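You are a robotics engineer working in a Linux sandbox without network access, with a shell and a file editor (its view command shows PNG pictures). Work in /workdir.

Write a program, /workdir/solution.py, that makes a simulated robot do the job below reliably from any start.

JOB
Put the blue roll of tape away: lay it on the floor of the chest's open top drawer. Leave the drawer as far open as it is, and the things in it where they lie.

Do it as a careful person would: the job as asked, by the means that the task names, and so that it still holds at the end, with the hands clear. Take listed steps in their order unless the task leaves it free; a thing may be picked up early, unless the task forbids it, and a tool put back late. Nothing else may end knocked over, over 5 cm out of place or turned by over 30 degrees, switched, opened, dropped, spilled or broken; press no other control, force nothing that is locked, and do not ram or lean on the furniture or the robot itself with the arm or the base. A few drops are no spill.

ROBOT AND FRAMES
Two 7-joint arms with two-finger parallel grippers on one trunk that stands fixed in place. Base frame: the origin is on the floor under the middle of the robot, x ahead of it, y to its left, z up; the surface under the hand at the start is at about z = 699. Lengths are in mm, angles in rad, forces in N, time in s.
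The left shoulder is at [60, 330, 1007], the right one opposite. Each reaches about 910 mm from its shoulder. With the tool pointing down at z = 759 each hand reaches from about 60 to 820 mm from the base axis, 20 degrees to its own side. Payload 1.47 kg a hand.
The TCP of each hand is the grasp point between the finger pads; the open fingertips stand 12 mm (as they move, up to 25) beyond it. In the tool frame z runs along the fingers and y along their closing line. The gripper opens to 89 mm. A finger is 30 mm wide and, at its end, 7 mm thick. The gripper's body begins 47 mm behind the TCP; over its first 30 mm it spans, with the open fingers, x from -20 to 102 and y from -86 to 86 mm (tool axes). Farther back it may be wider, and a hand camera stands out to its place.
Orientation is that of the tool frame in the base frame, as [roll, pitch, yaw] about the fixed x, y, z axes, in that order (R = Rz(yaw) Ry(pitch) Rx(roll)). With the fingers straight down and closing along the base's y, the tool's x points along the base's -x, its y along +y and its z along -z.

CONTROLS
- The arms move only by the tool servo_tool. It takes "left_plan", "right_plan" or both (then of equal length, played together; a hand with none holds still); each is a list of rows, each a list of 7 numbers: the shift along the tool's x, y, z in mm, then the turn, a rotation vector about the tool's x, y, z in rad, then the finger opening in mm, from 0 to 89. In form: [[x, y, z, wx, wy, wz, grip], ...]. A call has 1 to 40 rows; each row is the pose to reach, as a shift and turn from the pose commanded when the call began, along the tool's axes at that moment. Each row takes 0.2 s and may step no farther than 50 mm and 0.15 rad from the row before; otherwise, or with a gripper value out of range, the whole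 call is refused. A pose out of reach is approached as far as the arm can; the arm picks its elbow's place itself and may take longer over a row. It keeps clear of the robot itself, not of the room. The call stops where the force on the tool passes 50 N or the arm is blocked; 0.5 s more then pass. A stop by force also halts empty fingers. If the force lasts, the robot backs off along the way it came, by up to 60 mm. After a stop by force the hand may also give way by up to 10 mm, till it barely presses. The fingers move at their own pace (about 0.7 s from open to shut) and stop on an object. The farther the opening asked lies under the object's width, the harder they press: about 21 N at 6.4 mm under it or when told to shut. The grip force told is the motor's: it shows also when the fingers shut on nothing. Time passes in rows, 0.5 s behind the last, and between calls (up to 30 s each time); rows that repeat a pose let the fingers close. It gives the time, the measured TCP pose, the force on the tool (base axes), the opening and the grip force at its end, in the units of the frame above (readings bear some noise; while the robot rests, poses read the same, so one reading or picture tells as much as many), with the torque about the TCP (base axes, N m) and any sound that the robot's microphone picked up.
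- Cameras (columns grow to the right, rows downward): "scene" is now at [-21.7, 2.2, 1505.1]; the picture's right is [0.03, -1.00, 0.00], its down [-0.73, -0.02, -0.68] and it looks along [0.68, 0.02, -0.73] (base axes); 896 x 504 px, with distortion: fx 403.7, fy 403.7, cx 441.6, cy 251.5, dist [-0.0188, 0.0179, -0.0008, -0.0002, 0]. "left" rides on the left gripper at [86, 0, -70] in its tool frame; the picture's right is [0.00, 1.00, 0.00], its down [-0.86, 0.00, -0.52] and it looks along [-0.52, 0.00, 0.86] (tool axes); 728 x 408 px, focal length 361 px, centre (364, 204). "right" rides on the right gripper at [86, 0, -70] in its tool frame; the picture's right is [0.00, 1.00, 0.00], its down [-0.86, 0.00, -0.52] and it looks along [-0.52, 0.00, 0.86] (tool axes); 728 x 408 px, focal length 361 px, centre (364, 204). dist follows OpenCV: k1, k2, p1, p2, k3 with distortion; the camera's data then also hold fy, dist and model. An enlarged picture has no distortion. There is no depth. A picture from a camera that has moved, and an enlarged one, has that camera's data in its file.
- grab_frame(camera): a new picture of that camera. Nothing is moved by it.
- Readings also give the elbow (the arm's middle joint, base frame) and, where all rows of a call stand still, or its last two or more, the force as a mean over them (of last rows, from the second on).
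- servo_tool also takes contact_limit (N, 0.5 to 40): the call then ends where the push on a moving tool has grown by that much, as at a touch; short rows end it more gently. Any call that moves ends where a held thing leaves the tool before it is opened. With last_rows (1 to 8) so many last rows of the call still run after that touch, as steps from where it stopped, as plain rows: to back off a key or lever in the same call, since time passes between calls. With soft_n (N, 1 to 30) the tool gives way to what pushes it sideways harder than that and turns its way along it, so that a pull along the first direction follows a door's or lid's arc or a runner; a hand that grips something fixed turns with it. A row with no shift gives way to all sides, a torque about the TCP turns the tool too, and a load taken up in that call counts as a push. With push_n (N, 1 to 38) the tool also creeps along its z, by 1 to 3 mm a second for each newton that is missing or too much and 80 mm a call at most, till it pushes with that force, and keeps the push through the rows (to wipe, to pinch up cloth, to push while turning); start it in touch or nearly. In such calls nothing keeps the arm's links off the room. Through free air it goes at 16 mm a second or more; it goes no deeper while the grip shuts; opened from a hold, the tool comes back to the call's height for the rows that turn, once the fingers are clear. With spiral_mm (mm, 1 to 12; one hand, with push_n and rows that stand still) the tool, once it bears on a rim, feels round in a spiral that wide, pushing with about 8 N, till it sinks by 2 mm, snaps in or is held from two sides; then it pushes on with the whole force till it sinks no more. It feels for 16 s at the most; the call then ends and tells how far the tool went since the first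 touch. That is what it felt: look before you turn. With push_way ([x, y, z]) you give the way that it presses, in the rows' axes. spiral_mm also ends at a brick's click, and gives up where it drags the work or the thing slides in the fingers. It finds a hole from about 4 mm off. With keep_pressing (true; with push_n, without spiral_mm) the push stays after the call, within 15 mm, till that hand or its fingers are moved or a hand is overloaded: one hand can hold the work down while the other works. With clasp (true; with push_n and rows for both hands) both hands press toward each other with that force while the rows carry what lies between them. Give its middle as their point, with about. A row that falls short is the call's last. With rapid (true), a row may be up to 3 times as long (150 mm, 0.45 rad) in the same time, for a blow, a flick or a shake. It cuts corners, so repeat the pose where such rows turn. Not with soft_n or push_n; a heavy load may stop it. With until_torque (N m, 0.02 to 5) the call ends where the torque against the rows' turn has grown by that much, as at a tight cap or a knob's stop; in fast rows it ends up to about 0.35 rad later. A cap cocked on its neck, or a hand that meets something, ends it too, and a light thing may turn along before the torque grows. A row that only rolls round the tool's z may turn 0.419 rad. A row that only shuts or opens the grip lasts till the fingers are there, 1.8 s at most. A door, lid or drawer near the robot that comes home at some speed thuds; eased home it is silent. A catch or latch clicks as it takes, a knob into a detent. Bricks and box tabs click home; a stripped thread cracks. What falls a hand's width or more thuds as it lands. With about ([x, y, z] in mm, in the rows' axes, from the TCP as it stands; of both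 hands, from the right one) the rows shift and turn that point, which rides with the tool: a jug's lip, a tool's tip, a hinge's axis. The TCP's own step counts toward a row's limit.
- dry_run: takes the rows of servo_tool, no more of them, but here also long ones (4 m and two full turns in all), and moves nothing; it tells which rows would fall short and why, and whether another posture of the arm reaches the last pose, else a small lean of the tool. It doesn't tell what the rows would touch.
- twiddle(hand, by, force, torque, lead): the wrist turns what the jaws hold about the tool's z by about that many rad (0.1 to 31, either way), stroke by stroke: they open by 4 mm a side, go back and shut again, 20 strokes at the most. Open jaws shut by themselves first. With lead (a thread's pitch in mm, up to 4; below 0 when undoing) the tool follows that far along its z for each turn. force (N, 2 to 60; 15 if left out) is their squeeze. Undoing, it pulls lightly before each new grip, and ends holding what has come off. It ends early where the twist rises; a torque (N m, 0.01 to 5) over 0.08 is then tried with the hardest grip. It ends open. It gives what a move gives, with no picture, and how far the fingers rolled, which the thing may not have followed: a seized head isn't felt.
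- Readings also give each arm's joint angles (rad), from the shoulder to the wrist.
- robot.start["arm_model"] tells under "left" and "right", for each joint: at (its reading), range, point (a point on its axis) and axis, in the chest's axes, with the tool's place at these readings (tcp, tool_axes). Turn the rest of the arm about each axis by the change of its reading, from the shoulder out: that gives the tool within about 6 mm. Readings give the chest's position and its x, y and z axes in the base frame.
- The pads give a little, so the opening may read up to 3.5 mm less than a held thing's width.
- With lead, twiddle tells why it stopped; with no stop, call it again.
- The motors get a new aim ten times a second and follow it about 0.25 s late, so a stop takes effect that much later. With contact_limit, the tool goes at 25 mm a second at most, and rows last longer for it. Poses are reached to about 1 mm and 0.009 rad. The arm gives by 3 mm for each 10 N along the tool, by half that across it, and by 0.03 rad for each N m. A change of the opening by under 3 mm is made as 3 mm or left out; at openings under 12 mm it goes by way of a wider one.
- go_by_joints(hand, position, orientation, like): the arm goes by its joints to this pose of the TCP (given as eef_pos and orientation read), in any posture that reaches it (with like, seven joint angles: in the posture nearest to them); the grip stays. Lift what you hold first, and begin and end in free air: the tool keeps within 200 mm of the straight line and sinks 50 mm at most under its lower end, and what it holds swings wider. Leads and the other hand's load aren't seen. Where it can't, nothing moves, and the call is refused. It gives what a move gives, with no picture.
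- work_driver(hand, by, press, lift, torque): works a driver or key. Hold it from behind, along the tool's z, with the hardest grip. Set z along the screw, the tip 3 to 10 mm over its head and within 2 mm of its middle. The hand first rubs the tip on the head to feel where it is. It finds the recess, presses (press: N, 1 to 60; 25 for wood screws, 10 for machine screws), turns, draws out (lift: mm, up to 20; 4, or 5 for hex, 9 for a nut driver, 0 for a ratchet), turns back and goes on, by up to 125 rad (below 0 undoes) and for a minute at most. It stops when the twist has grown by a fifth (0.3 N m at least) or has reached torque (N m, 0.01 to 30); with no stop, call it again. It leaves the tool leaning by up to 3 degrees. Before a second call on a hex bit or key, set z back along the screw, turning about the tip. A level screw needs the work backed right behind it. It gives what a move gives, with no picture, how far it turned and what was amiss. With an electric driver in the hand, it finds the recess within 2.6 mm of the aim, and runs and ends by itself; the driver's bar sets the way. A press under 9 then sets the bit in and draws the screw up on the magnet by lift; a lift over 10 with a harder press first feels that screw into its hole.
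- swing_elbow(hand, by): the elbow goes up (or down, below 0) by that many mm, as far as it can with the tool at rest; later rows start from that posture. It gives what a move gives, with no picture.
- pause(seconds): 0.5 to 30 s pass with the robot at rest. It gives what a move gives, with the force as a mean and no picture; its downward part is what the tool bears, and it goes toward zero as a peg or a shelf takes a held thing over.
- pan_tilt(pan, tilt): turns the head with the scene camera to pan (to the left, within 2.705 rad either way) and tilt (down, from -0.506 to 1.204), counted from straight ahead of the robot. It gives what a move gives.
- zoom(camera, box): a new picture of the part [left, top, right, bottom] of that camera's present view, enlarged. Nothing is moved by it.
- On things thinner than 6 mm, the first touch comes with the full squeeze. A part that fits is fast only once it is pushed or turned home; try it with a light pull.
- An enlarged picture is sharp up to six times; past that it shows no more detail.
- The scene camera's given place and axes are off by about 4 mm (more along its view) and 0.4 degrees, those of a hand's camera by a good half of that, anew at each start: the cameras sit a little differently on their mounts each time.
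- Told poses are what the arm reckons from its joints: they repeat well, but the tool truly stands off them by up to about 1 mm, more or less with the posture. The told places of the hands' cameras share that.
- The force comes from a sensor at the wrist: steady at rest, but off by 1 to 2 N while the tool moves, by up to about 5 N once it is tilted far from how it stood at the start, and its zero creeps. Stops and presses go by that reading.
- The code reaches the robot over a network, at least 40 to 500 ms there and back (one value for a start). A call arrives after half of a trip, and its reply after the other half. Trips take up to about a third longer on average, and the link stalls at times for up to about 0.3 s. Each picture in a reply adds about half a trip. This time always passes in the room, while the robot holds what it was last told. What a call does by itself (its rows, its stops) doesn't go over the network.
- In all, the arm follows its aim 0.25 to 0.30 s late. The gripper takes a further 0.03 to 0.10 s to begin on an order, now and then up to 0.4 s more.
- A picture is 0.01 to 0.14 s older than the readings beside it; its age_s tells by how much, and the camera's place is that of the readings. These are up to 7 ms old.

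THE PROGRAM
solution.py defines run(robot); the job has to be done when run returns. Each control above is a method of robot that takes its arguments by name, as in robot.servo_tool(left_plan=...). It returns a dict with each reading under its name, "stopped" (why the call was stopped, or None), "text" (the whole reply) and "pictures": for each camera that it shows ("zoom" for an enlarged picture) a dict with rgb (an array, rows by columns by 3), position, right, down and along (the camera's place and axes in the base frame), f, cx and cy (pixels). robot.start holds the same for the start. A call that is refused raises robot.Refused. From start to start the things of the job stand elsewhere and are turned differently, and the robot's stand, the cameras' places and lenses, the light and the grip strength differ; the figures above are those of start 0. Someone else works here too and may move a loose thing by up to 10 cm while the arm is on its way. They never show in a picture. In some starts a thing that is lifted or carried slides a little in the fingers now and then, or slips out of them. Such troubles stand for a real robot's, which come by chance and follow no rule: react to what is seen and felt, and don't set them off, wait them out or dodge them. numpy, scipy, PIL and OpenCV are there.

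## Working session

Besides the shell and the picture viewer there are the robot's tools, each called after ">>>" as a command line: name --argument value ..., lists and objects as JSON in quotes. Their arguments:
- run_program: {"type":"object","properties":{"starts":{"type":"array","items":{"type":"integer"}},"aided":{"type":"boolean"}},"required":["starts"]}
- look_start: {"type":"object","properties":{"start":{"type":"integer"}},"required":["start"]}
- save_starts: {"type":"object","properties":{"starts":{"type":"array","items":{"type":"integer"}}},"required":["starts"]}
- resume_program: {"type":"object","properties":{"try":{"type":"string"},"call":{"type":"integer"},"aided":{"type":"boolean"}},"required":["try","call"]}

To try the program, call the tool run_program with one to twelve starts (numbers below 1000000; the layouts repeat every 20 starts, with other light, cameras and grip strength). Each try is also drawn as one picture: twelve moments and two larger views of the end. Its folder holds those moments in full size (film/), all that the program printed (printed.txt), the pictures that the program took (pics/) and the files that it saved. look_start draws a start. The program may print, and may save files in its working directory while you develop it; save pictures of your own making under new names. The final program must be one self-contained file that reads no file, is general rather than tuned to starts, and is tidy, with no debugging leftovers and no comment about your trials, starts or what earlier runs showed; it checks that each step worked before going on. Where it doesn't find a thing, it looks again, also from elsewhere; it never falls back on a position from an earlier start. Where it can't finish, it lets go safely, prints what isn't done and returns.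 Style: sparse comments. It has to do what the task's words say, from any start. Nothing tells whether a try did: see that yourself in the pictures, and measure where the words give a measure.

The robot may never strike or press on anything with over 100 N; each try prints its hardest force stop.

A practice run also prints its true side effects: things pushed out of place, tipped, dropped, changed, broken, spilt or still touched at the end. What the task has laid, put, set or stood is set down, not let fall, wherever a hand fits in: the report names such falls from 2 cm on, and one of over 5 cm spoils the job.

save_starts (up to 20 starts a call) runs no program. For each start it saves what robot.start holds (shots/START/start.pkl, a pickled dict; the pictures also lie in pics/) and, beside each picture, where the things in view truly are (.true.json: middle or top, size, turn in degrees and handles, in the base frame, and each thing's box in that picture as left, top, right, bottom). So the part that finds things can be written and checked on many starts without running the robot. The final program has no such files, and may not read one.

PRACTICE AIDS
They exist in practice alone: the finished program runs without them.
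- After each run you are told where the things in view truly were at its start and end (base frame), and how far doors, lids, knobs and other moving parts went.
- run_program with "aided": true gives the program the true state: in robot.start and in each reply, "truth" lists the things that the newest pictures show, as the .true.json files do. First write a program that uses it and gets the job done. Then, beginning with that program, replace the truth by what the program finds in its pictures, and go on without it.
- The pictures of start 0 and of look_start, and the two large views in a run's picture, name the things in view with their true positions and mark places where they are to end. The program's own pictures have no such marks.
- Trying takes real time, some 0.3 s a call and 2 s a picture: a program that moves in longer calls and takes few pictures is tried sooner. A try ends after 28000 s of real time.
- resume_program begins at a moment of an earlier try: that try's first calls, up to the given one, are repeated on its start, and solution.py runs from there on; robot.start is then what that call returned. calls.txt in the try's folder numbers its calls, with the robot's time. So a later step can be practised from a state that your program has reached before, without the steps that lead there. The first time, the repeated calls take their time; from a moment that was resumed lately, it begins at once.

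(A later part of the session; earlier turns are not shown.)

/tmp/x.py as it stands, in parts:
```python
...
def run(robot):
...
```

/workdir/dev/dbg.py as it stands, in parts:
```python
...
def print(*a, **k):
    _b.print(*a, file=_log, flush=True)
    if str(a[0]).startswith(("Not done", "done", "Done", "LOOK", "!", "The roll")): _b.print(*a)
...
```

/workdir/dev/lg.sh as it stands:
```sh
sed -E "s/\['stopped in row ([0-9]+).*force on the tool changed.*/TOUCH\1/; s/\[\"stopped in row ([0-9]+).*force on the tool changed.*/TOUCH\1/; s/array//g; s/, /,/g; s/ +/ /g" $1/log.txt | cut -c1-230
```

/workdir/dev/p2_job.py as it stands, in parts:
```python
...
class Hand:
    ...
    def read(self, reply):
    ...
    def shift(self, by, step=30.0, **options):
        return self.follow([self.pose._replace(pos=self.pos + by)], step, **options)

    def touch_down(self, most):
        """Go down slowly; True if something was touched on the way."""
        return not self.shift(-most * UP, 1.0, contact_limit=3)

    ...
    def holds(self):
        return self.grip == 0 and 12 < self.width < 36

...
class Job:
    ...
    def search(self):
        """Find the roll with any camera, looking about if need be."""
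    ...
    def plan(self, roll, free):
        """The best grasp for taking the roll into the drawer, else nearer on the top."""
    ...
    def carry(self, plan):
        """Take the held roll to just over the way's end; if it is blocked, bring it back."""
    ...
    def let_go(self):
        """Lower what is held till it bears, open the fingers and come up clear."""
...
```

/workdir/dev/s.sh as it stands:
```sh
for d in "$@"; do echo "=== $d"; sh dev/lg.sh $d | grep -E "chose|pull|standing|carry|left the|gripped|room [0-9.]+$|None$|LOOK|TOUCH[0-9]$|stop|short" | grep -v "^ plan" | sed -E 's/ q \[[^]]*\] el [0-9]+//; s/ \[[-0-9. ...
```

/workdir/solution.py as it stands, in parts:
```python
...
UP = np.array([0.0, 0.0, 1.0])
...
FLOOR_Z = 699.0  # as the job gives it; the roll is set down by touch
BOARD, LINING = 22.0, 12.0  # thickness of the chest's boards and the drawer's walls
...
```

```bash
cd /workdir && sh dev/s.sh runs/019_*; for s in 123 131; do echo "#### $s"; sh dev/lg.sh runs/019_start$s | grep -v "^ *plan" | sed -E 's/ q \[[^]]*\] el [0-9]+//' | cut -c1-200 | sed -n '/gripped/,$p' | head -60; done
```

```text
=== runs/019_start120
 chose (21,-1,25.0,0.0,'direct') far 790.0
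 gripped 21.3 23.1 top 861.7 off [-2.5 0. 5.7] share 0.62
carry True True
 room 92.0
=== runs/019_start121
 chose (27,-1,15.0,0.0,'direct') far 717.0
 chose (27,1,15.0,-15.0,'direct') far 770.0
 gripped 20.8 22.3 top 859.2 off [-0.4 2.3 1. ] share 0.62
carry True True
 t=59 left n=40 to [652. 181. 712.] [-90. 15.] err [-0.2 0. 39.8] w 0.0 F [0.0,0.5,-0.1] spare 127 ['stopped in row 1 (left hand): the held thing left
 room 87.0
=== runs/019_start122
 chose (91,-1,40.0,5.0,'stage') far 855.0
 t=31 left n=19 to [907. 332. 879.] [ 2. 40.] err [ 0.4 0.1 17.4] w 52.0 F [0.3,0.0,1.2] spare 17 TOUCH6
 gripped 0.0 24.4 top 870.0 off [0. 0. 0.] share 0.0
 chose None far 922.0
 pull 40.3
 chose (43,1,35.0,-20.0,'direct') far 848.0
 gripped 21.6 23.9 top 860.4 off [-2.2 -0.5 1.4] share 0.6
carry True True
 t=97 left n=40 to [647. 244. 711.] [-90. 35.] err [ 0.1 0.1 39.9] w 16.0 F [-0.5,-0.3,0.6] spare 133 TOUCH4
 room 87.0
=== runs/019_start123
 chose (31,1,15.0,-5.0,'direct') far 763.0
 gripped 19.9 22.3 top 860.4 off [-0.4 -2.2 -2.8] share 0.59
 t=41 left n=38 to [649. 277. 751.] [-90. 15.] err [-17.3 0.9 44.5] w 0.0 F [0.1,0.0,-0.1] spare 153 ['stopped in row 29 (left hand): the held thing l
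carry False False
 room 105.0
=== runs/019_start124
 chose (32,-1,15.0,0.0,'direct') far 746.0
 t=26 left n=19 to [785. 172. 871.] [-16. 15.] err [-0.5 0.2 14.8] w 49.9 F [-0.2,-0.1,0.9] spare 36 TOUCH8
 gripped 20.7 22.3 top 860.1 off [-1.2 -1.3 -3.7] share 0.7
carry True True
 room 87.0
=== runs/019_start125
 chose (26,-1,25.0,5.0,'direct') far 803.0
 chose (94,-1,45.0,5.0,'stage') far 867.0
 gripped 22.8 25.1 top 859.5 off [-2.9 0.2 0.3] share 0.67
carry True True
 chose (20,-1,15.0,0.0,'direct') far 718.0
 gripped 20.4 22.3 top 859.8 off [-1.8 0.3 0.6] share 0.72
carry True True
 room 90.0
=== runs/019_start126
 chose (21,-1,15.0,0.0,'direct') far 759.0
 gripped 20.4 22.3 top 860.4 off [-0.3 2.7 2.7] share 0.66
carry True True
 room 94.0
=== runs/019_start127
 chose (29,-1,35.0,0.0,'direct') far 831.0
 gripped 22.0 23.9 top 860.6 off [-3. -2.6 0.3] share 0.69
carry True True
 room 86.0
=== runs/019_start130
 chose (28,-1,15.0,0.0,'direct') far 708.0
 gripped 21.3 22.3 top 857.9 off [0.4 1.4 2.3] share 0.67
carry True True
 room 88.0
=== runs/019_start131
 chose (21,-1,15.0,0.0,'direct') far 693.0
 chose (21,-1,15.0,0.0,'direct') far 750.0
 gripped 20.5 22.3 top 860.3 off [ 2.5 2.8 -2.7] share 0.74
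 t=38 right n=5 to [ 785. -515. 922.] [-18. 15.] err [ 0.7 0.5 -0.2] w 0.0 F [-0.6,0.3,-0.3] spare 23 ['stopped in row 5 (right hand): the held thing 
carry False False
 chose (21,-1,15.0,0.0,'direct') far 754.0
 gripped 20.9 22.3 top 859.8 off [ 2.6 2.9 -2.3] share 0.73
 t=59 right n=19 to [ 528. -306. 920.] [45. 15.] err [138.3 -93.9 1.7] w 0.0 F [-0.7,0.1,-0.1] spare 157 ['stopped in row 10 (right hand): the held th
carry False False
 chose (21,-1,15.0,0.0,'direct') far 667.0
 gripped 20.9 22.3 top 860.0 off [ 2.5 1.7 -1.8] share 0.72
carry True True
 t=90 right n=40 to [ 579. -338. 713.] [45. 15.] err [-0.3 0.4 38.8] w 0.0 F [-0.9,-0.1,-0.3] spare 246 ['stopped in row 1 (right hand): the held thin
 room 83.0
=== runs/019_start138
 chose (24,1,15.0,0.0,'direct') far 500.0
 t=24 left n=8 to [520. 520. 896.] [28. 15.] err [-2. -0.9 13. ] w 50.1 F [1.1,0.1,0.5] spare 271 TOUCH7
 chose (24,1,15.0,-5.0,'direct') far 548.0
 gripped 20.7 22.3 top 860.2 off [-0.3 0.4 2.6] share 0.68
carry True True
 room 85.0
=== runs/019_start139
 chose (28,1,15.0,-5.0,'direct') far 760.0
 gripped 21.2 22.3 top 859.8 off [ 1.2 -2.7 0.2] share 0.56
carry True True
 room 87.0
#### 123
 gripped 19.9 22.3 top 860.4 off [-0.4 -2.2 -2.8] share 0.59 [0.1,0.1,-0.2] 23.6
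 t=31 left n=5 to [814. 348. 922.] [-0. 15.] err [-0.5 -0.1 0.3] w 19.9 F [0.2,-0.1,-1.3] spare 18 
 t=35 left n=18 to [589. 277. 921.] [-90. 15.] err [-0.2 0.7 0.1] w 19.9 F [0.3,-0.1,-1.1] spare 171 
 t=41 left n=38 to [649. 277. 751.] [-90. 15.] err [-17.3 0.9 44.5] w 0.0 F [0.1,0.0,-0.1] spare 153 ['stopped in row 29 (left hand): the held thing left the tool; the commanded pose is no
carry False False
 t=43 left n=7 to [632. 278. 828.] [-90. 15.] err [ 0.1 -0.4 -0.4] w 0.0 F [0.3,0.0,-0.3] spare 150 
 t=45 left n=5 to [645. 278. 846.] [-90. 15.] err [-0.2 0. -0.1] w 14.1 F [0.3,0.1,-0.4] spare 134 
 t=47 left n=8 to [645. 278. 959.] [-90. 15.] err [ 0. -0.1 0.6] w 14.1 F [0.1,0.3,-0.3] spare 105 
The roll slipped out of the fingers; looking for it.
 t=51 left n=14 to [ 599. 282. 1106.] [-5. 31.] err [-0.3 0.6 -0.1] w 88.7 F [0.7,0.0,-0.5] spare 208 
 TRUE [674.0,274.0,712.0] tilt 0 [699.0,724.0]
locate (([674.7,270.6,697.3]),([-268., 676., 697.]),1.0)
 room 105.0
Done: the roll of tape lies on the drawer's floor.
#### 131
 gripped 20.5 22.3 top 860.3 off [ 2.5 2.8 -2.7] share 0.74 [-0.9,-0.1,0.1] 28.0
 t=38 right n=5 to [ 785. -515. 922.] [-18. 15.] err [ 0.7 0.5 -0.2] w 0.0 F [-0.6,0.3,-0.3] spare 23 ['stopped in row 5 (right hand): the held thing left the tool; the commanded pose is n
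carry False False
 t=39 right n=3 to [ 786. -514. 958.] [-18. 15.] err [ 0. -0.1 -0.2] w 0.0 F [-0.7,0.2,-0.1] spare 14 
The roll slipped out of the fingers; looking for it.
 t=41 right n=7 to [ 701. -534. 1106.] [-18. 31.] err [-0.2 0.1 0.2] w 88.9 F [-1.2,0.0,0.6] spare 98 
 TRUE [776.0,-559.0,872.0] tilt 0 [860.0,885.0]
locate (([ 779.4,-556.2, 860. ]),([-159., 944., 860.]),1.0)
 chose (21,-1,15.0,0.0,'direct') far 754.0
 t=46 right n=6 to [ 772. -507. 950.] [-17. 15.] err [-1.2 -0.3 -1.6] w 50.4 F [-0.7,-0.2,-0.5] spare 31 
 TRUE [776.0,-559.0,872.0] tilt 0 [860.0,885.0]
hover (([ 779. ,-556.6, 858. ]),([-158., 944., 858.]),0.9)
 t=47 right n=2 to [ 785. -512. 924.] [-17. 15.] err [ 0.9 -0.5 1.6] w 50.8 F [-0.7,-0.1,0.2] spare 22 
 t=49 right n=9 to [ 789. -513. 893.] [-17. 15.] err [-0.2 0.3 -0.2] w 50.8 F [-0.8,-0.2,-0.4] spare 26 
 t=52 right n=19 to [ 789. -513. 875.] [-18. 15.] err [ 0. 0.3 11. ] w 50.8 F [-1.0,-0.1,0.8] spare 27 TOUCH11
 t=53 right n=1 to [ 789. -512. 890.] [-18. 15.] err [-0.3 0. -0.4] w 50.8 F [-0.5,0.3,0.0] spare 26 
 TRUE [779.0,-556.0,873.0] tilt 0 [860.0,885.0]
 gripped 20.9 22.3 top 859.8 off [ 2.6 2.9 -2.3] share 0.73 [-0.4,0.2,0.0] 27.9
 t=57 right n=5 to [ 789. -512. 922.] [-18. 15.] err [0.2 0.1 0.3] w 20.9 F [-0.6,0.3,-1.3] spare 22 
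 t=59 right n=19 to [ 528. -306. 920.] [45. 15.] err [138.3 -93.9 1.7] w 0.0 F [-0.7,0.1,-0.1] spare 157 ['stopped in row 10 (right hand): the held thing left the tool; the commanded pose
carry False False
 t=60 right n=3 to [ 667. -400. 958.] [-2. 15.] err [-0.3 -0.1 0.6] w 0.0 F [-0.6,0.2,0.0] spare 146 
The roll slipped out of the fingers; looking for it.
 t=62 right n=6 to [ 592. -430. 1106.] [-11. 31.] err [ 0. -0.6 -0.4] w 88.9 F [-1.3,0.6,0.3] spare 207 
 TRUE [709.0,-473.0,872.0] tilt 0 [860.0,885.0]
locate (([ 712.6,-470.1, 859.9]),([-172., 836., 860.]),1.0)
 chose (21,-1,15.0,0.0,'direct') far 667.0
 t=66 right n=7 to [ 701. -422. 950.] [-12. 15.] err [ 0.2 0.2 -0.5] w 50.0 F [-0.6,0.3,-0.3] spare 114 
 TRUE [709.0,-473.0,872.0] tilt 0 [860.0,885.0]
hover (([ 711.9,-470.6, 858. ]),([-172., 836., 858.]),0.9)
 t=68 right n=2 to [ 714. -425. 924.] [-12. 15.] err [-0.3 -0.3 0.8] w 50.0 F [-0.8,0.4,0.4] spare 107 
 t=70 right n=9 to [ 718. -426. 893.] [-12. 15.] err [ 0.3 -0.3 -0.2] w 50.0 F [-0.7,0.2,0.2] spare 112 
 t=73 right n=19 to [ 718. -426. 875.] [-12. 15.] err [-0.2 0.2 11.3] w 50.0 F [-0.8,0.2,0.8] spare 113 TOUCH11
 t=74 right n=1 to [ 718. -426. 891.] [-12. 15.] err [ 0.1 0.1 -0.5] w 50.0 F [-0.7,0.4,-0.3] spare 112 
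 TRUE [712.0,-472.0,873.0] tilt 0 [860.0,886.0]
 gripped 20.9 22.3 top 860.0 off [ 2.5 1.7 -1.8] share 0.72 [-0.9,0.1,0.2] 28.4
 t=78 right n=5 to [ 718. -426. 922.] [-12. 15.] err [-0.3 0.1 -0.1] w 20.9 F [-0.8,0.2,-1.2] spare 105 
 t=81 right n=14 to [ 537. -297. 920.] [45. 15.] err [0. 0.8 0.8] w 20.9 F [-0.8,0.1,-1.0] spare 266 
 t=90 right n=38 to [ 578. -339. 751.] [45. 15.] err [1.4 0.2 1.5] w 19.1 F [-1.0,-0.1,-0.4] spare 246 
carry True True
 t=90 right n=40 to [ 579. -338. 713.] [45. 15.] err [-0.3 0.4 38.8] w 0.0 F [-0.9,-0.1,-0.3] spare 246 ['stopped in row 1 (right hand): the held thing left the tool; the commanded pose is
 t=92 right n=7 to [ 579. -338. 784.] [45. 15.] err [0. 0.1 0.1] w 0.0 F [-0.7,-0.1,-0.5] spare 247 
 t=94 right n=4 to [ 577. -336. 802.] [45. 15.] err [-0.3 0.6 0.4] w 14.0 F [-0.7,-0.2,-0.4] spare 249 
 t=96 right n=11 to [ 576. -335. 958.] [45. 15.] err [-0.3 -1.1 -0.6] w 14.0 F [-0.7,0.0,-0.6] spare 213 
 t=99 right n=9 to [ 536. -362. 1106.] [-4. 31.] err [ 0.8 -0.5 -0.1] w 88.9 F [-1.5,0.7,0.1] spare 254 
 TRUE [614.0,-369.0,712.0] tilt 0 [699.0,724.0]
locate (([ 618.2,-365.8, 697.9]),([-179., 696., 698.]),0.82)
 room 83.0
Done: the roll of tape lies on the drawer's floor.
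```

```bash
cd /workdir && for d in runs/0*; do [ -f $d/log.txt ] || continue; sh dev/lg.sh $d | grep -B1 -A0 -E "held thing" | sed -E 's/ q \[[^]]*\] el [0-9]+//; s/\(left hand\)|\(right hand\)//; s/the held thing.*//' | cut -c1-140 | sed "s|^|$(basename $d) |"; done | grep -v -- "--" | tail -70; sh dev/lg.sh runs/019_start121 | grep -v "^ *plan" | sed -E 's/ q \[[^]]*\] el [0-9]+//' | cut -c1-200 | sed -n '/gripped/,$p'
```

```text
005_start12  t=30 left n=4 to [914. 139. 918.] [-25. 55.] err [-0.2 -0.5 -0.3] w 23.1 F [-0.7,-0.2,-1.5] q [0.3,1.2,-0.2,0.8,1.0,0.4,-0.9] spare 16 
005_start12  t=31 left n=6 to [817. 139. 919.] [-25. 55.] err [11. -1. -0.5] w 0.0 F [-1.1,-0.7,0.1] q [0.3,0.8,0.1,1.4,1.3,0.1,-1.4] spare 100 ['stoppe
005_start9  t=44 left n=4 to [440. 875. 918.] [51. 15.] err [-0.5 0. 0.2] w 21.1 F [-0.4,-0.4,-0.6] q [-0.5,0.6,-0.6,1.6,0.5,0.9,-0.3] spare 107 
005_start9  t=46 left n=17 to [276. 630. 915.] [135. 15.] err [ 81.1 138. -0.3] w 0.0 F [-0.5,-0.1,0.1] q [0.1,0.2,-1.0,2.1,0.1,0.7,0.5] spare 227 ['st
005_start9  t=63 left n=4 to [391. 822. 918.] [52. 15.] err [-0.8 -0.2 0.6] w 21.1 F [-0.4,-0.3,0.2] q [1.2,-0.5,-2.0,1.9,-0.7,0.8,0.3] spare 176 
005_start9  t=64 left n=14 to [276. 630. 915.] [135. 15.] err [113.2 189.3 3.7] w 0.0 F [0.2,-0.2,0.5] q [1.2,-0.5,-2.0,1.9,-0.6,0.8,0.4] spare 179 ['s
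006_start5  TRUE [861.0,-601.0,901.0] tilt 0 [888.0,913.0]
006_start5  t=37 right n=18 to [ 615. -364. 918.] [45. 35.] err [100.6 -75.7 -1.9] w 0.0 F [0.1,-0.2,0.1] spare 160 ['stopped in row 11 : 
006_start8  gripped 21.2 22.7 top 857.2 [-0.1,0.4,0.2] 28.2
006_start8  t=47 left n=4 to [816. 520. 921.] [11. 20.] err [-0.2 -0.2 0.4] w 0.0 F [0.1,0.3,0.1] spare 14 ['stopped in row 4 : 
007_start53  TRUE [918.0,231.0,902.0] tilt 0 [889.0,915.0]
007_start53  t=32 left n=8 to [774. 189. 922.] [-7. 45.] err [36.6 0.4 -3.2] w 0.0 F [0.3,-0.4,-0.2] spare 112 ['stopped in row 6 : 
007_start53  TRUE [637.0,143.0,903.0] tilt 2 [888.0,919.0]
007_start53  t=59 left n=40 to [646. 150. 744.] [-90. 30.] err [-19.3 -0.5 74. ] w 0.0 F [-0.4,-0.2,-0.7] spare 155 ['stopped in row 25 : 
017_start102  gripped 22.3 24.4 top 861.3 off [ 1.6 2.2 -3.4] share 0.72 [-0.2,-0.4,0.1] 21.7
017_start102  t=37 left n=5 to [907. 334. 924.] [ 8. 40.] err [-0.3 0.4 0.2] w 0.0 F [0.2,-0.1,-0.1] spare 15 ['stopped in row 5 : 
017_start102  t=57 left n=5 to [923. 338. 924.] [ 3. 45.] err [-0.1 0. -0.2] w 22.3 F [0.2,-0.5,-0.8] spare 14 
017_start102  t=59 left n=10 to [784. 377. 922.] [ 3. 45.] err [ 54.1 -15.5 0.1] w 0.0 F [0.4,-0.3,-0.3] spare 97 ['stopped in row 7 : 
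017_start102  gripped 22.1 23.9 top 860.7 off [ 1.1 1. -2.7] share 0.72 [0.2,-0.2,0.0] 21.6
017_start102  t=79 left n=5 to [888. 356. 924.] [-1. 35.] err [-0.1 -0.1 0.3] w 0.0 F [0.2,-0.1,-0.1] spare 20 ['stopped in row 5 : 
017_start108  t=38 left n=16 to [590. 503. 919.] [90. 20.] err [-0.7 1. -0.2] w 19.3 F [0.0,0.2,-1.4] spare 167 
017_start108  t=44 left n=38 to [650. 503. 752.] [90. 20.] err [-17.8 -0.1 39.7] w 0.0 F [-0.1,0.1,0.0] spare 145 ['stopped in row 30 : 
019_start121 carry True True
019_start121  t=59 left n=40 to [652. 181. 712.] [-90. 15.] err [-0.2 0. 39.8] w 0.0 F [0.0,0.5,-0.1] spare 127 ['stopped in row 1 : 
019_start123  t=35 left n=18 to [589. 277. 921.] [-90. 15.] err [-0.2 0.7 0.1] w 19.9 F [0.3,-0.1,-1.1] spare 171 
019_start123  t=41 left n=38 to [649. 277. 751.] [-90. 15.] err [-17.3 0.9 44.5] w 0.0 F [0.1,0.0,-0.1] spare 153 ['stopped in row 29 : 
019_start131  gripped 20.5 22.3 top 860.3 off [ 2.5 2.8 -2.7] share 0.74 [-0.9,-0.1,0.1] 28.0
019_start131  t=38 right n=5 to [ 785. -515. 922.] [-18. 15.] err [ 0.7 0.5 -0.2] w 0.0 F [-0.6,0.3,-0.3] spare 23 ['stopped in row 5 : 
019_start131  t=57 right n=5 to [ 789. -512. 922.] [-18. 15.] err [0.2 0.1 0.3] w 20.9 F [-0.6,0.3,-1.3] spare 22 
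019_start131  t=59 right n=19 to [ 528. -306. 920.] [45. 15.] err [138.3 -93.9 1.7] w 0.0 F [-0.7,0.1,-0.1] spare 157 ['stopped in row 10 : 
019_start131 carry True True
019_start131  t=90 right n=40 to [ 579. -338. 713.] [45. 15.] err [-0.3 0.4 38.8] w 0.0 F [-0.9,-0.1,-0.3] spare 246 ['stopped in row 1 : 
 gripped 20.8 22.3 top 859.2 off [-0.4 2.3 1. ] share 0.62 [0.2,0.5,0.0] 22.8
 t=45 left n=5 to [804. 188. 921.] [-23. 15.] err [ 0.3 -0.3 -0.4] w 20.8 F [0.1,0.5,-1.1] spare 11 
 t=50 left n=16 to [589. 180. 924.] [-90. 15.] err [-0.9 -0.5 -0.4] w 20.8 F [0.1,0.5,-1.0] spare 166 
 t=58 left n=39 to [649. 181. 751.] [-90. 15.] err [2.2 0.6 0.9] w 18.4 F [0.2,0.6,-0.2] spare 126 
carry True True
 t=59 left n=40 to [652. 181. 712.] [-90. 15.] err [-0.2 0. 39.8] w 0.0 F [0.0,0.5,-0.1] spare 127 ['stopped in row 1 (left hand): the held thing left the tool; the commanded pose is now th
 t=61 left n=7 to [651. 181. 784.] [-90. 15.] err [0.2 0.1 0.3] w 0.0 F [0.3,0.6,-0.5] spare 127 
 t=63 left n=4 to [646. 181. 802.] [-90. 15.] err [-0.3 -0.4 0. ] w 14.0 F [0.2,0.5,-0.2] spare 132 
 t=66 left n=11 to [646. 181. 962.] [-90. 15.] err [ 0.6 0.4 -0.2] w 14.0 F [0.1,0.7,-0.5] spare 99 
 t=69 left n=13 to [ 621. 196. 1106.] [-13. 31.] err [ 0.2 0.3 -0. ] w 88.8 F [0.1,0.9,-0.1] spare 178 
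 TRUE [697.0,176.0,712.0] tilt 0 [699.0,724.0]
locate (([697.3,180.6,699.2]),([-177., 698., 699.]),0.83)
 room 87.0
Done: the roll of tape lies on the drawer's floor.
```

```bash
cd /workdir && cat > dev/widths.py <<'EOF'
import re,sys,glob,subprocess
for d in sys.argv[1:]:
    txt=subprocess.run(["sh","dev/lg.sh",d],capture_output=True,text=True).stdout.split("\n")
    i=0
    while i<len(txt):
        if "gripped" in txt[i] and not "gripped 0.0" in txt[i]:
            out=[txt[i].split()[1]]
            j=i+1
            while j<len(txt) and "locate" not in txt[j] and "slipped" not in txt[j]:
                m=re.search(r"n=(\d+) to \[(.*?)\] .*err \[(.*?)\] w ([\d.]+) F \[(.*?)\]",txt[j])
                if m:
                    z=float(m[2].split()[2])+float(m[3].split()[2])
                    out.append(f"z{z:.0f} w{m[4]} Fz{m[5].split(',')[2]}"+("*" if "held thing" in txt[j] else ""))
                if "set down" in txt[j]:
                    out.append(txt[j+1].strip()[:60]); break
                if "held thing" in txt[j]: break
                j+=1
            print(d[5:], " | ".join(out))
        i+=1
EOF
python3 dev/widths.py runs/017_* runs/018_* runs/019_*
```

```text
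017_start100 23.7 | z924 w23.7 Fz-0.8 | z922 w23.7 Fz-1.1 | z911 w23.7 Fz-1.1 | z892 w23.7 Fz0.1 | TRUE [783.0,-335.0,873.0] tilt 1 [860.0,886.0]
017_start100 21.1 | z924 w21.1 Fz-1.1 | z923 w21.1 Fz-0.7 | z750 w21.1 Fz-1.6 | z730 w20.9 Fz-0.8 | TRUE [691.0,-292.0,712.0] tilt 0 [699.0,724.0]
017_start102 22.3 | z924 w0.0 Fz-0.1*
017_start102 22.3 | z924 w22.3 Fz-0.8 | z922 w0.0 Fz-0.3*
017_start102 22.1 | z924 w0.0 Fz-0.1*
017_start102 21.6 | z924 w21.6 Fz-0.8 | z923 w21.6 Fz-1.7 | z752 w21.6 Fz-1.5 | z731 w21.6 Fz-0.1 | TRUE [696.0,311.0,713.0] tilt 1 [699.0,726.0]
017_start105 22.1 | z923 w22.1 Fz-0.4 | z925 w22.1 Fz-0.5 | z914 w22.1 Fz-0.5 | z891 w22.1 Fz0.8 | TRUE [763.0,-497.0,873.0] tilt 0 [860.0,885.0]
017_start105 20.8 | z923 w20.8 Fz-0.6 | z921 w20.8 Fz-0.7 | z751 w20.8 Fz-0.7 | z729 w20.8 Fz0.4 | TRUE [683.0,-439.0,712.0] tilt 0 [699.0,724.0]
017_start107 22.4 | z922 w22.4 Fz-1.2 | z921 w16.9 Fz-1.4 | z914 w16.9 Fz-0.8 | z902 w16.9 Fz0.8 | TRUE [829.0,-288.0,874.0] tilt 2 [860.0,889.0]
017_start107 20.8 | z924 w20.8 Fz-0.5 | z922 w20.8 Fz-1.1 | z752 w20.8 Fz-1.1 | z732 w20.8 Fz0.0 | TRUE [759.0,-220.0,713.0] tilt 1 [699.0,727.0]
017_start108 20.7 | z922 w20.7 Fz-1.6 | z919 w19.3 Fz-1.4 | z792 w0.0 Fz0.0*
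017_start109 21.3 | z922 w21.3 Fz-1.0 | z926 w21.3 Fz-0.8 | z750 w21.3 Fz-0.7 | z730 w21.3 Fz0.7 | TRUE [368.0,684.0,712.0] tilt 0 [699.0,724.0]
017_start112 23.2 | z919 w23.2 Fz0.4 | z924 w23.2 Fz0.5 | z912 w23.2 Fz0.7 | z889 w23.2 Fz2.1 | TRUE [843.0,222.0,873.0] tilt 0 [860.0,885.0]
017_start112 22.4 | z920 w22.4 Fz0.4 | z925 w22.4 Fz0.6 | z916 w22.4 Fz0.5 | z890 w22.4 Fz2.0 | TRUE [842.0,222.0,873.0] tilt 0 [860.0,886.0]
017_start112 21.1 | z921 w21.1 Fz-0.6 | z925 w21.1 Fz-0.7 | z752 w21.1 Fz-0.5 | z729 w21.1 Fz0.7 | TRUE [743.0,170.0,713.0] tilt 1 [699.0,726.0]
017_start113 22.9 | z923 w22.9 Fz-1.0 | z923 w22.9 Fz-0.8 | z913 w22.9 Fz-0.8 | z891 w22.9 Fz0.5 | TRUE [794.0,277.0,873.0] tilt 1 [860.0,887.0]
017_start113 20.9 | z922 w20.9 Fz-1.3 | z921 w20.9 Fz-0.8 | z751 w20.9 Fz-0.9 | z729 w20.9 Fz-0.2 | TRUE [696.0,178.0,712.0] tilt 0 [699.0,725.0]
017_start114 22.4 | z922 w22.4 Fz-1.5 | z924 w22.4 Fz-1.3 | z915 w22.4 Fz-1.0 | z892 w22.4 Fz0.5 | TRUE [791.0,239.0,873.0] tilt 1 [860.0,886.0]
017_start114 20.9 | z923 w20.9 Fz-1.2 | z927 w20.9 Fz-1.3 | z751 w20.9 Fz-1.1 | z729 w20.9 Fz0.1 | TRUE [694.0,175.0,713.0] tilt 1 [699.0,726.0]
017_start115 23.6 | z922 w23.6 Fz-0.9 | z922 w23.6 Fz-0.7 | z912 w23.6 Fz-1.1 | z890 w23.6 Fz0.7 | TRUE [791.0,225.0,873.0] tilt 1 [860.0,887.0]
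017_start115 21.2 | z924 w21.2 Fz-1.2 | z922 w21.2 Fz-1.5 | z751 w21.2 Fz-1.2 | z730 w21.2 Fz0.2 | TRUE [693.0,108.0,713.0] tilt 1 [699.0,726.0]
017_start116 21.1 | z922 w21.1 Fz-1.1 | z922 w21.1 Fz-0.4 | z752 w20.9 Fz-0.6 | z732 w20.9 Fz0.3 | TRUE [564.0,-489.0,716.0] tilt 4 [698.0,733.0]
017_start117 21.3 | z922 w21.3 Fz-1.3 | z924 w21.3 Fz-0.8 | z751 w21.3 Fz-1.0 | z729 w21.3 Fz0.4 | TRUE [393.0,590.0,712.0] tilt 0 [699.0,725.0]
018_start1 20.0 | z922 w20.0 Fz-1.4 | z925 w20.0 Fz-0.7 | z866 w20.0 Fz0.0 | z923 w18.9 Fz-1.3 | z911 w18.9 Fz0.5 | TRUE [769.0,202.0,885.0] tilt 14 [857.0,913.0]
018_start1 21.2 | z924 w21.2 Fz-1.1 | z922 w20.8 Fz-1.0 | z751 w20.8 Fz-1.3 | z734 w20.8 Fz-0.1 | TRUE [694.0,171.0,715.0] tilt 3 [698.0,732.0]
018_start3 20.0 | z921 w20.0 Fz-0.8 | z922 w20.0 Fz-1.4 | z886 w20.0 Fz-1.6 | z922 w20.0 Fz-0.5 | z890 w20.0 Fz0.2 | TRUE [814.0,393.0,874.0] tilt 2 [860.0,889.0]
018_start3 20.9 | z922 w20.9 Fz-1.1 | z919 w20.9 Fz-1.4 | z751 w20.9 Fz-1.3 | z729 w20.9 Fz-0.3 | TRUE [689.0,280.0,713.0] tilt 1 [699.0,727.0]
018_start4 21.6 | z924 w21.6 Fz-0.9 | z923 w21.6 Fz-0.9 | z753 w21.1 Fz-0.9 | z735 w21.1 Fz0.3 | TRUE [695.0,158.0,716.0] tilt 4 [698.0,734.0]
018_start6 20.8 | z921 w20.4 Fz-0.9 | z925 w20.4 Fz-1.0 | z885 w20.4 Fz-1.1 | z920 w20.4 Fz-0.4 | z888 w20.4 Fz1.1 | TRUE [818.0,-429.0,875.0] tilt 3 [859.0,891.0]
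018_start6 19.9 | z921 w19.9 Fz-1.6 | z923 w19.9 Fz-0.9 | z752 w19.9 Fz-0.6 | z749 w16.8 Fz0.4 | TRUE [624.0,-363.0,712.0] tilt 0 [699.0,724.0]
019_start120 21.3 | z925 w21.3 Fz-1.0 | z928 w21.3 Fz-0.8 | z753 w21.3 Fz-0.4 | z732 w21.3 Fz0.5 | TRUE [701.0,-275.0,713.0] tilt 1 [699.0,727.0]
019_start121 20.8 | z921 w20.8 Fz-1.1 | z924 w20.8 Fz-1.0 | z752 w18.4 Fz-0.2 | z752 w0.0 Fz-0.1*
019_start122 21.6 | z924 w16.3 Fz-1.1 | z925 w16.3 Fz-0.6 | z751 w16.3 Fz-0.4 | z751 w16.0 Fz0.6 | TRUE [693.0,235.0,712.0] tilt 0 [699.0,724.0]
019_start123 19.9 | z922 w19.9 Fz-1.3 | z921 w19.9 Fz-1.1 | z796 w0.0 Fz-0.1*
019_start124 20.7 | z922 w20.7 Fz-0.9 | z918 w20.3 Fz-0.2 | z751 w20.3 Fz-0.6 | z732 w20.3 Fz0.0 | TRUE [696.0,138.0,716.0] tilt 5 [697.0,735.0]
019_start125 22.8 | z922 w22.8 Fz0.1 | z923 w22.8 Fz-0.4 | z912 w22.8 Fz0.1 | z891 w22.8 Fz1.9 | TRUE [760.0,-499.0,873.0] tilt 1 [860.0,887.0]
019_start125 20.4 | z922 w20.4 Fz-0.2 | z923 w20.4 Fz-0.7 | z752 w20.4 Fz-0.7 | z729 w20.4 Fz0.6 | TRUE [688.0,-433.0,712.0] tilt 0 [699.0,725.0]
019_start126 20.4 | z922 w20.4 Fz-0.7 | z925 w19.9 Fz-0.9 | z750 w19.9 Fz-0.8 | z730 w19.9 Fz0.5 | TRUE [607.0,-366.0,713.0] tilt 1 [699.0,726.0]
019_start127 22.0 | z924 w22.0 Fz0.1 | z925 w21.7 Fz0.8 | z751 w21.7 Fz0.6 | z733 w21.7 Fz1.6 | TRUE [776.0,-206.0,714.0] tilt 2 [698.0,730.0]
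019_start130 21.3 | z920 w21.3 Fz-1.1 | z923 w21.3 Fz-0.8 | z751 w20.9 Fz-0.9 | z728 w20.9 Fz0.2 | TRUE [643.0,333.0,713.0] tilt 1 [699.0,726.0]
019_start131 20.5 | z922 w0.0 Fz-0.3*
019_start131 20.9 | z922 w20.9 Fz-1.3 | z922 w0.0 Fz-0.1*
019_start131 20.9 | z922 w20.9 Fz-1.2 | z921 w20.9 Fz-1.0 | z752 w19.1 Fz-0.4 | z752 w0.0 Fz-0.3*
019_start138 20.7 | z922 w20.7 Fz-1.2 | z925 w20.4 Fz-1.3 | z751 w20.4 Fz-1.4 | z735 w20.4 Fz0.4 | TRUE [508.0,406.0,719.0] tilt 8 [696.0,742.0]
019_start139 21.2 | z923 w21.2 Fz-0.7 | z924 w21.2 Fz-1.0 | z751 w21.2 Fz-0.8 | z729 w21.2 Fz0.0 | TRUE [695.0,269.0,712.0] tilt 0 [699.0,725.0]
```

```bash
cd /workdir && cat > dev/final.sh <<'EOF'
cd /workdir
cat dev/p1_vision.py dev/p2_job.py | grep -v '#DBG' > /tmp/f.py
python3 - <<'PY'
import re
s=open('/tmp/f.py').read()
s=re.sub(r'\n\n\n+(    def )', r'\n\n\1', s)
open('/workdir/solution.py','w').write(s)
PY
python3 -m py_compile solution.py
EOF
sh dev/final.sh; wc solution.py; awk 'length>120' solution.py; python3 -m pyflakes solution.py 2>&1 | head; grep -n -iE "dbg|reply|open\(|start[0-9]|trial|run [0-9]" solution.py; grep -n "#" solution.py
```

```text
  836  4876 39430 solution.py
python3.13: No module named pyflakes
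441:    def read(self, reply):
442:        self.pos = np.array(reply[self.side + "_eef_pos"], float)
443:        self.orientation = reply[self.side + "_orientation"]
445:        self.width = reply[self.side + "_grip_width"]
446:        self.joints = reply[self.side + "_joint angles"]
464:        reply = self.robot.servo_tool(**{self.side + "_plan": np.round(rows, 4).tolist()}, **options)
465:        self.read(reply)
466:        return reply["stopped"]
19:FLOOR_Z = 699.0  # as the job gives it; the roll is set down by touch
20:BOARD, LINING = 22.0, 12.0  # thickness of the chest's boards and the drawer's walls
56:# ---------------------------------------------------------------- pictures
104:# ---------------------------------------------------------------- the roll
174:# ---------------------------------------------------------------- the drawer
363:# ---------------------------------------------------------------- the hand
366:TIP_GAP = 2.0  # between the fingertips and what the roll lies on
368:FEEL = 22.0  # the last stretch down, which is made by touch
369:WIDE, SPARE = 28.0, 16.0  # extra opening to take the roll, and to let it go
447:        # The last joint tells which way round the hand is wound.
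541:# ---------------------------------------------------------------- planning
615:# ---------------------------------------------------------------- the job
622:        self.mishaps = []  # places where a grasp failed or the way down was blocked
```

```bash
cd /workdir && python3 - <<'EOF'
import ast,collections
src=open('solution.py').read()
t=ast.parse(src)
loads=collections.Counter(n.id for n in ast.walk(t) if isinstance(n,ast.Name) and isinstance(n.ctx,ast.Load))
attrs=collections.Counter(n.attr for n in ast.walk(t) if isinstance(n,ast.Attribute) and isinstance(n.ctx,ast.Load))
for n in ast.walk(t):
    if isinstance(n,(ast.FunctionDef,ast.ClassDef)) and not loads[n.name] and not attrs[n.name] and not n.name.startswith('__'): print('unused def',n.name)
    if isinstance(n,ast.Attribute) and isinstance(n.ctx,ast.Store) and not attrs[n.attr]: print('unused attr',n.attr)
    if isinstance(n,ast.alias) and not loads[n.asname or n.name]: print('unused import',n.name)
    if isinstance(n,ast.FunctionDef):
        l={m.id for m in ast.walk(n) if isinstance(m,ast.Name) and isinstance(m.ctx,ast.Load)}
        s={m.id for m in ast.walk(n) if isinstance(m,ast.Name) and isinstance(m.ctx,ast.Store)}|{a.arg for a in n.args.args}
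        if s-l-{'_','self'}: print(n.name,s-l-{'_','self'})
for n in t.body:
    if isinstance(n,ast.Assign):
        for m in ast.walk(n):
            if isinstance(m,ast.Name) and isinstance(m.ctx,ast.Store) and not loads[m.id]: print('unused const',m.id)
EOF
sed -n 612,836p solution.py
```

```text
unused def run
    return places[np.argmin(span(places - hand.shoulder) + 5 * np.maximum(0, ROLL_R + 25 - free(places)))]


# ---------------------------------------------------------------- the job

class Job:
    def __init__(self, robot):
        self.robot = robot
        self.hands = [Hand(robot, "left"), Hand(robot, "right")]
        self.hand = self.drawer = self.floor = None
        self.mishaps = []  # places where a grasp failed or the way down was blocked

    def search(self):
        """Find the roll with any camera, looking about if need be."""
        for pic in self.views():
            roll = find_roll(pic)
            if roll is not None:
                return roll
        raise Unfinished("the roll of tape was not found lying flat")

    def views(self):
        if self.hand is None:
            yield from self.robot.start["pictures"].values()
        for hand in self.hands:
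            hand.shift(max(0, 1150 - hand.pos[2]) * UP)
            hand.follow([Pose(hand.pos, hand.outward(hand.pos), np.radians(60))])
            yield hand.picture()
        for pan in (0.0, 0.8, -0.8):
            self.robot.pan_tilt(pan=pan, tilt=0.75)
            yield self.robot.grab_frame(camera="scene")["pictures"]["scene"]

    def park(self, hand):
        """Draw the idle hand back to its own side."""
        side = np.sign(hand.shoulder[1])
        if side * hand.pos[1] < 200:
            goal = np.array([360, side * 200, max(hand.pos[2], 1120)])
            swing = hand.outward(goal) - hand.outward(hand.pos)
            hand.follow([Pose(goal, hand.pose.heading + swing, hand.pose.tilt)])

    def survey(self, roll):
        """Measure the drawer's opening near the roll and map its free floor."""
        hand = self.hand
        facing = hand.outward(roll)
        for back, aside in ((190, 0), (260, 120), (260, -120), (100, 0)):
            eye = roll * (1, 1, 0) + turned(facing) @ (-back, aside, 1240)
            rough = spot_drawer(hand.look_from(eye), eye, facing)
            if rough is None:
                continue
            hand.ease_shoulder()
            u = max(min(rough.local(roll)[0], rough.ends[1] - 130), rough.ends[0] + 130)
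            pics = [hand.look_from(rough.world(u, v, 1190)) for v in (rough.back - 30, rough.front + 10)]
            drawer = measure_drawer(pics, rough)
            if drawer is not None:
                self.drawer, self.floor = drawer, free_floor(pics, drawer)
                return
        raise Unfinished("the open drawer was not found")

    def locate(self, last):
        """Look for the roll from above, then farther afield; give it with the picture."""
        hand, drawer = self.hand, self.drawer
        for _ in range(3):
            u = drawer.local(last)[0]
            views = ((last * (1, 1, 0) + 1210 * UP - 40 * level(hand.outward(last)), 0),
                     (drawer.world(u, drawer.front - 70, 1170), 28), (drawer.world(u, drawer.front + 10, 1190), 0))
            for eye, lean in views:
                pic = hand.look_from(eye, lean)
                roll = find_roll(pic)
                if roll is not None:
                    return roll, pic
            last = self.lay_flat(pic)
            if last is None:
                last = self.search()
        raise Unfinished("the roll of tape was not seen lying flat")

    def plan(self, roll, free):
        """The best grasp for taking the roll into the drawer, else nearer on the top."""
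        hand, drawer = self.hand, self.drawer
        stage = choose_stage(hand, drawer, roll, free)
        plans = []
        for side, degrees in product((1, -1), range(15, 61, 5)):
            grasp = Grasp(np.radians(degrees), side)
            approach = choose_heading(hand, grasp, roll, free, self.mishaps)
            if approach is None:
                continue
            cost, heading = approach[0] + 0.5 * degrees, approach[1]
            if stage is not None and degrees >= 35:
                plans.append(Plan(cost + 70, grasp, heading, [stage + LIFT * UP, stage], heading))
            if degrees <= 35:
                way, room = way_in(drawer, grasp)
                spot = choose_spot(hand, drawer, self.floor, grasp, way[-1, 0], drawer.local(roll)[0], self.mishaps)
                if room > 6 and spot:
                    way = [drawer.world(spot[1], v, z) for v, z in way]
                    plans.append(Plan(cost + spot[0], grasp, heading, way, spot[2]))
        return min(plans, key=lambda plan: plan.cost, default=None)

    def pull_nearer(self, roll):
        """Draw in a roll that can't be gripped where it lies, by its hole or its near side."""
        hand = self.hand
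        heading = hand.outward(roll)
        poses = [tip_pose(roll + ROLL_H * UP - short * level(heading), heading, np.radians(65))
                 for short in np.arange(24, ROLL_R - 2)]
        goal = next((pose for spare in (10, 3) for pose in poses if hand.spare_reach(pose) > spare), None)
        if goal is None:
            raise Unfinished("the roll of tape lies out of reach")
        hand.drag(goal, -75 * level(heading))

    def lay_flat(self, pic):
        """Tip the roll onto free floor if it stands on edge in the drawer; give its new place."""
        hand, drawer = self.hand, self.drawer
        standing = find_standing(pic, drawer)
        if standing is not None:
            standing = find_standing(hand.look_from(standing[0] * (1, 1, 0) + 1190 * UP), drawer)
        if standing is None:
            return None
        top, axis = standing
        reach = ROLL_R + ROLL_H / 2
        way = max(axis, -axis, key=lambda way: self.floor(top + reach * way))
        hand.drag(tip_pose(top, hand.unwound(drawer.yaw + np.pi / 2, top), np.radians(30)), 34 * way)
        return top + reach * way

    def take(self, roll, grasp, heading):
        """Grip the roll's wall; True if it sits in the fingers as planned."""
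        hand = self.hand
        hand.grip = grasp.width + WIDE
        hover = grasp.hover(roll, heading)
        if not hand.follow([hover]):
            return False
        seen = find_roll(hand.picture(), 0.35)
        if seen is None or span(seen - roll) > 8:
            return False
        goal = grasp.pose(seen, heading)
        over = goal._replace(pos=goal.pos + 36 * UP - 15 * np.sin(grasp.tilt) * level(heading))
        low = goal._replace(pos=goal.pos + 5 * UP)
        if hand.follow([over], 15.0) and hand.follow([low], 4.0, contact_limit=5):
            hand.touch_down(18)
            hand.shift((TIP_GAP + 2.5) * UP)
            hand.set_grip(0)
            face = grasp.roll(hand.pose) + ROLL_H * UP
            found, share = fit_roll(hand.picture(), face)
            if hand.holds() and share > 0.25 and span(found - face) < 8:
                return True
            hand.set_grip(grasp.width + WIDE)
        hand.follow([over, hover], 15.0)
        return False

    def carry(self, plan):
        """Take the held roll to just over the way's end; if it is blocked, bring it back."""
        hand, (_, grasp, _, way, end_heading) = self.hand, plan
        start, heading = grasp.roll(hand.pose) + LIFT * UP, hand.pose.heading
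        lift = [grasp.pose(start, heading)]
        across = [grasp.pose(start + share * (way[0] - start), heading + share ** 2 * (end_heading - heading))
                  for share in np.linspace(0, 1, 13)[1:]]
        down = [grasp.pose(point, end_heading) for point in way if point[2] > way[-1][2] + FEEL]
        down.append(grasp.pose(way[-1] + FEEL * UP, end_heading))
        if (hand.follow(lift, 8.0) and hand.holds() and hand.follow(across, 18.0) and hand.holds()
                and hand.follow(down, 5.0, contact_limit=5) and hand.holds()):
            return True
        if hand.holds():
            route = lift + across + down
            passed = np.argmin([np.linalg.norm(pose.pos - hand.pos) for pose in route])
            hand.follow(route[:max(passed, 1)][::-1], 10.0)
        return False

    def let_go(self):
        """Lower what is held till it bears, open the fingers and come up clear."""
        hand, drawer = self.hand, self.drawer
        if hand.holds():
            hand.touch_down(hand.pos[2] - FLOOR_Z)
        if hand.holds():
            hand.shift(1.0 * UP)
            hand.set_grip(hand.width + SPARE)
        u, _, z = drawer.local(hand.pos)
        if z < drawer.under:
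            hand.shift(32 * UP, 5.0, contact_limit=8)
            hand.grip = 14.0
            middle = drawer.world(u, (drawer.front + drawer.back) / 2 + 10, z + 50)
            hand.follow([hand.pose._replace(pos=middle)], 5.0, contact_limit=8)
        hand.shift(max(0, drawer.under + BOARD + 100 - hand.pos[2]) * UP, 15.0)

    def lies_on_floor(self, roll):
        """Whether the roll is at the floor's height, where no thing was seen."""
        u, v, z = self.drawer.local(roll)
        seen_part = self.drawer.world(u, min(v, self.drawer.back - 20), z)
        return abs(z - FLOOR_Z) < 15 and self.floor(seen_part) > ROLL_R - 10

    def do(self):
        roll = self.search()
        self.hand, idle = sorted(self.hands, key=lambda hand: span(roll - hand.shoulder))
        self.park(idle)
        self.survey(roll)
        for _ in range(12):
            roll, pic = self.locate(roll)
            if roll[2] < self.drawer.rim:
                if self.lies_on_floor(roll):
                    return
                raise Unfinished("the roll is in the drawer, but may not lie flat on its floor")
            plan = self.plan(roll, free_top(pic, roll, self.drawer))
            if (plan is None or plan.cost > 150) and self.drawer.local(roll)[1] > self.drawer.back + 130:
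                self.pull_nearer(roll)
            elif plan is None:
                raise Unfinished("no grasp reaches both the roll and free floor in the drawer")
            elif not self.take(roll, plan.grasp, plan.heading):
                self.mishaps.append(plan.grasp.pose(roll, plan.heading).pos)
            else:
                arrived, held = self.carry(plan), self.hand.holds()
                roll = plan.grasp.roll(self.hand.pose)
                self.let_go()
                if not held:
                    print("The roll slipped out of the fingers; looking for it.")
                elif not arrived:
                    self.mishaps.append(plan.way[-1])
                    self.survey(roll)
        raise Unfinished("the roll could not be brought into the drawer")


def run(robot):
    job = Job(robot)
    try:
        job.do()
        print("Done: the roll of tape lies on the drawer's floor.")
    except (Unfinished, robot.Refused) as trouble:
        if job.drawer is not None:
            with suppress(robot.Refused):
                job.let_go()
        print("Not done:", trouble)
```

```bash
cd /workdir && python3 - <<'EOF'
p='dev/p2_job.py'
s=open(p).read()
s=s.replace('''        """Lower what is held till it bears, open the fingers and come up clear."""
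        hand, drawer = self.hand, self.drawer
        if hand.holds():
            hand.touch_down(hand.pos[2] - FLOOR_Z)
        if hand.holds():
''','''        """Lower the roll till it bears, open and come up clear; False if it was lost before."""
        hand, drawer = self.hand, self.drawer
        if hand.holds():
            hand.touch_down(hand.pos[2] - FLOOR_Z)
        held = hand.holds()
        if held:
''')
s=s.replace('''        hand.shift(max(0, drawer.under + BOARD + 100 - hand.pos[2]) * UP, 15.0)
''','''        hand.shift(max(0, drawer.under + BOARD + 100 - hand.pos[2]) * UP, 15.0)
        return held
''')
s=s.replace('''                arrived, held = self.carry(plan), self.hand.holds()
                print("carry", arrived, held)  #DBG
                roll = plan.grasp.roll(self.hand.pose)
                self.let_go()
                if not held:
''','''                arrived = self.carry(plan)
                print("carry", arrived, self.hand.holds())  #DBG
                roll = plan.grasp.roll(self.hand.pose)
                if not self.let_go():
''')
open(p,'w').write(s)
EOF
sh dev/final.sh; ls runs/019_start121 runs/019_start121/pics | head -40; sed -n '/def let_go/,/def lies/p' solution.py
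```

```text
runs/019_start121:
calls.txt
film
film.png
log.txt
pics
printed.txt
solution.py

runs/019_start121/pics:
000_left.json
000_left.png
000_right.json
000_right.png
000_scene.json
000_scene.png
005_left.json
005_left.png
007_left.json
007_left.png
010_left.json
010_left.png
012_left.json
012_left.png
015_left.json
015_left.png
017_left.json
017_left.png
020_left.json
020_left.png
027_left.json
027_left.png
039_left.json
039_left.png
    def let_go(self):
        """Lower the roll till it bears, open and come up clear; False if it was lost before."""
        hand, drawer = self.hand, self.drawer
        if hand.holds():
            hand.touch_down(hand.pos[2] - FLOOR_Z)
        held = hand.holds()
        if held:
            hand.shift(1.0 * UP)
            hand.set_grip(hand.width + SPARE)
        u, _, z = drawer.local(hand.pos)
        if z < drawer.under:
            hand.shift(32 * UP, 5.0, contact_limit=8)
            hand.grip = 14.0
            middle = drawer.world(u, (drawer.front + drawer.back) / 2 + 10, z + 50)
            hand.follow([hand.pose._replace(pos=middle)], 5.0, contact_limit=8)
        hand.shift(max(0, drawer.under + BOARD + 100 - hand.pos[2]) * UP, 15.0)
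        return held

    def lies_on_floor(self, roll):
```

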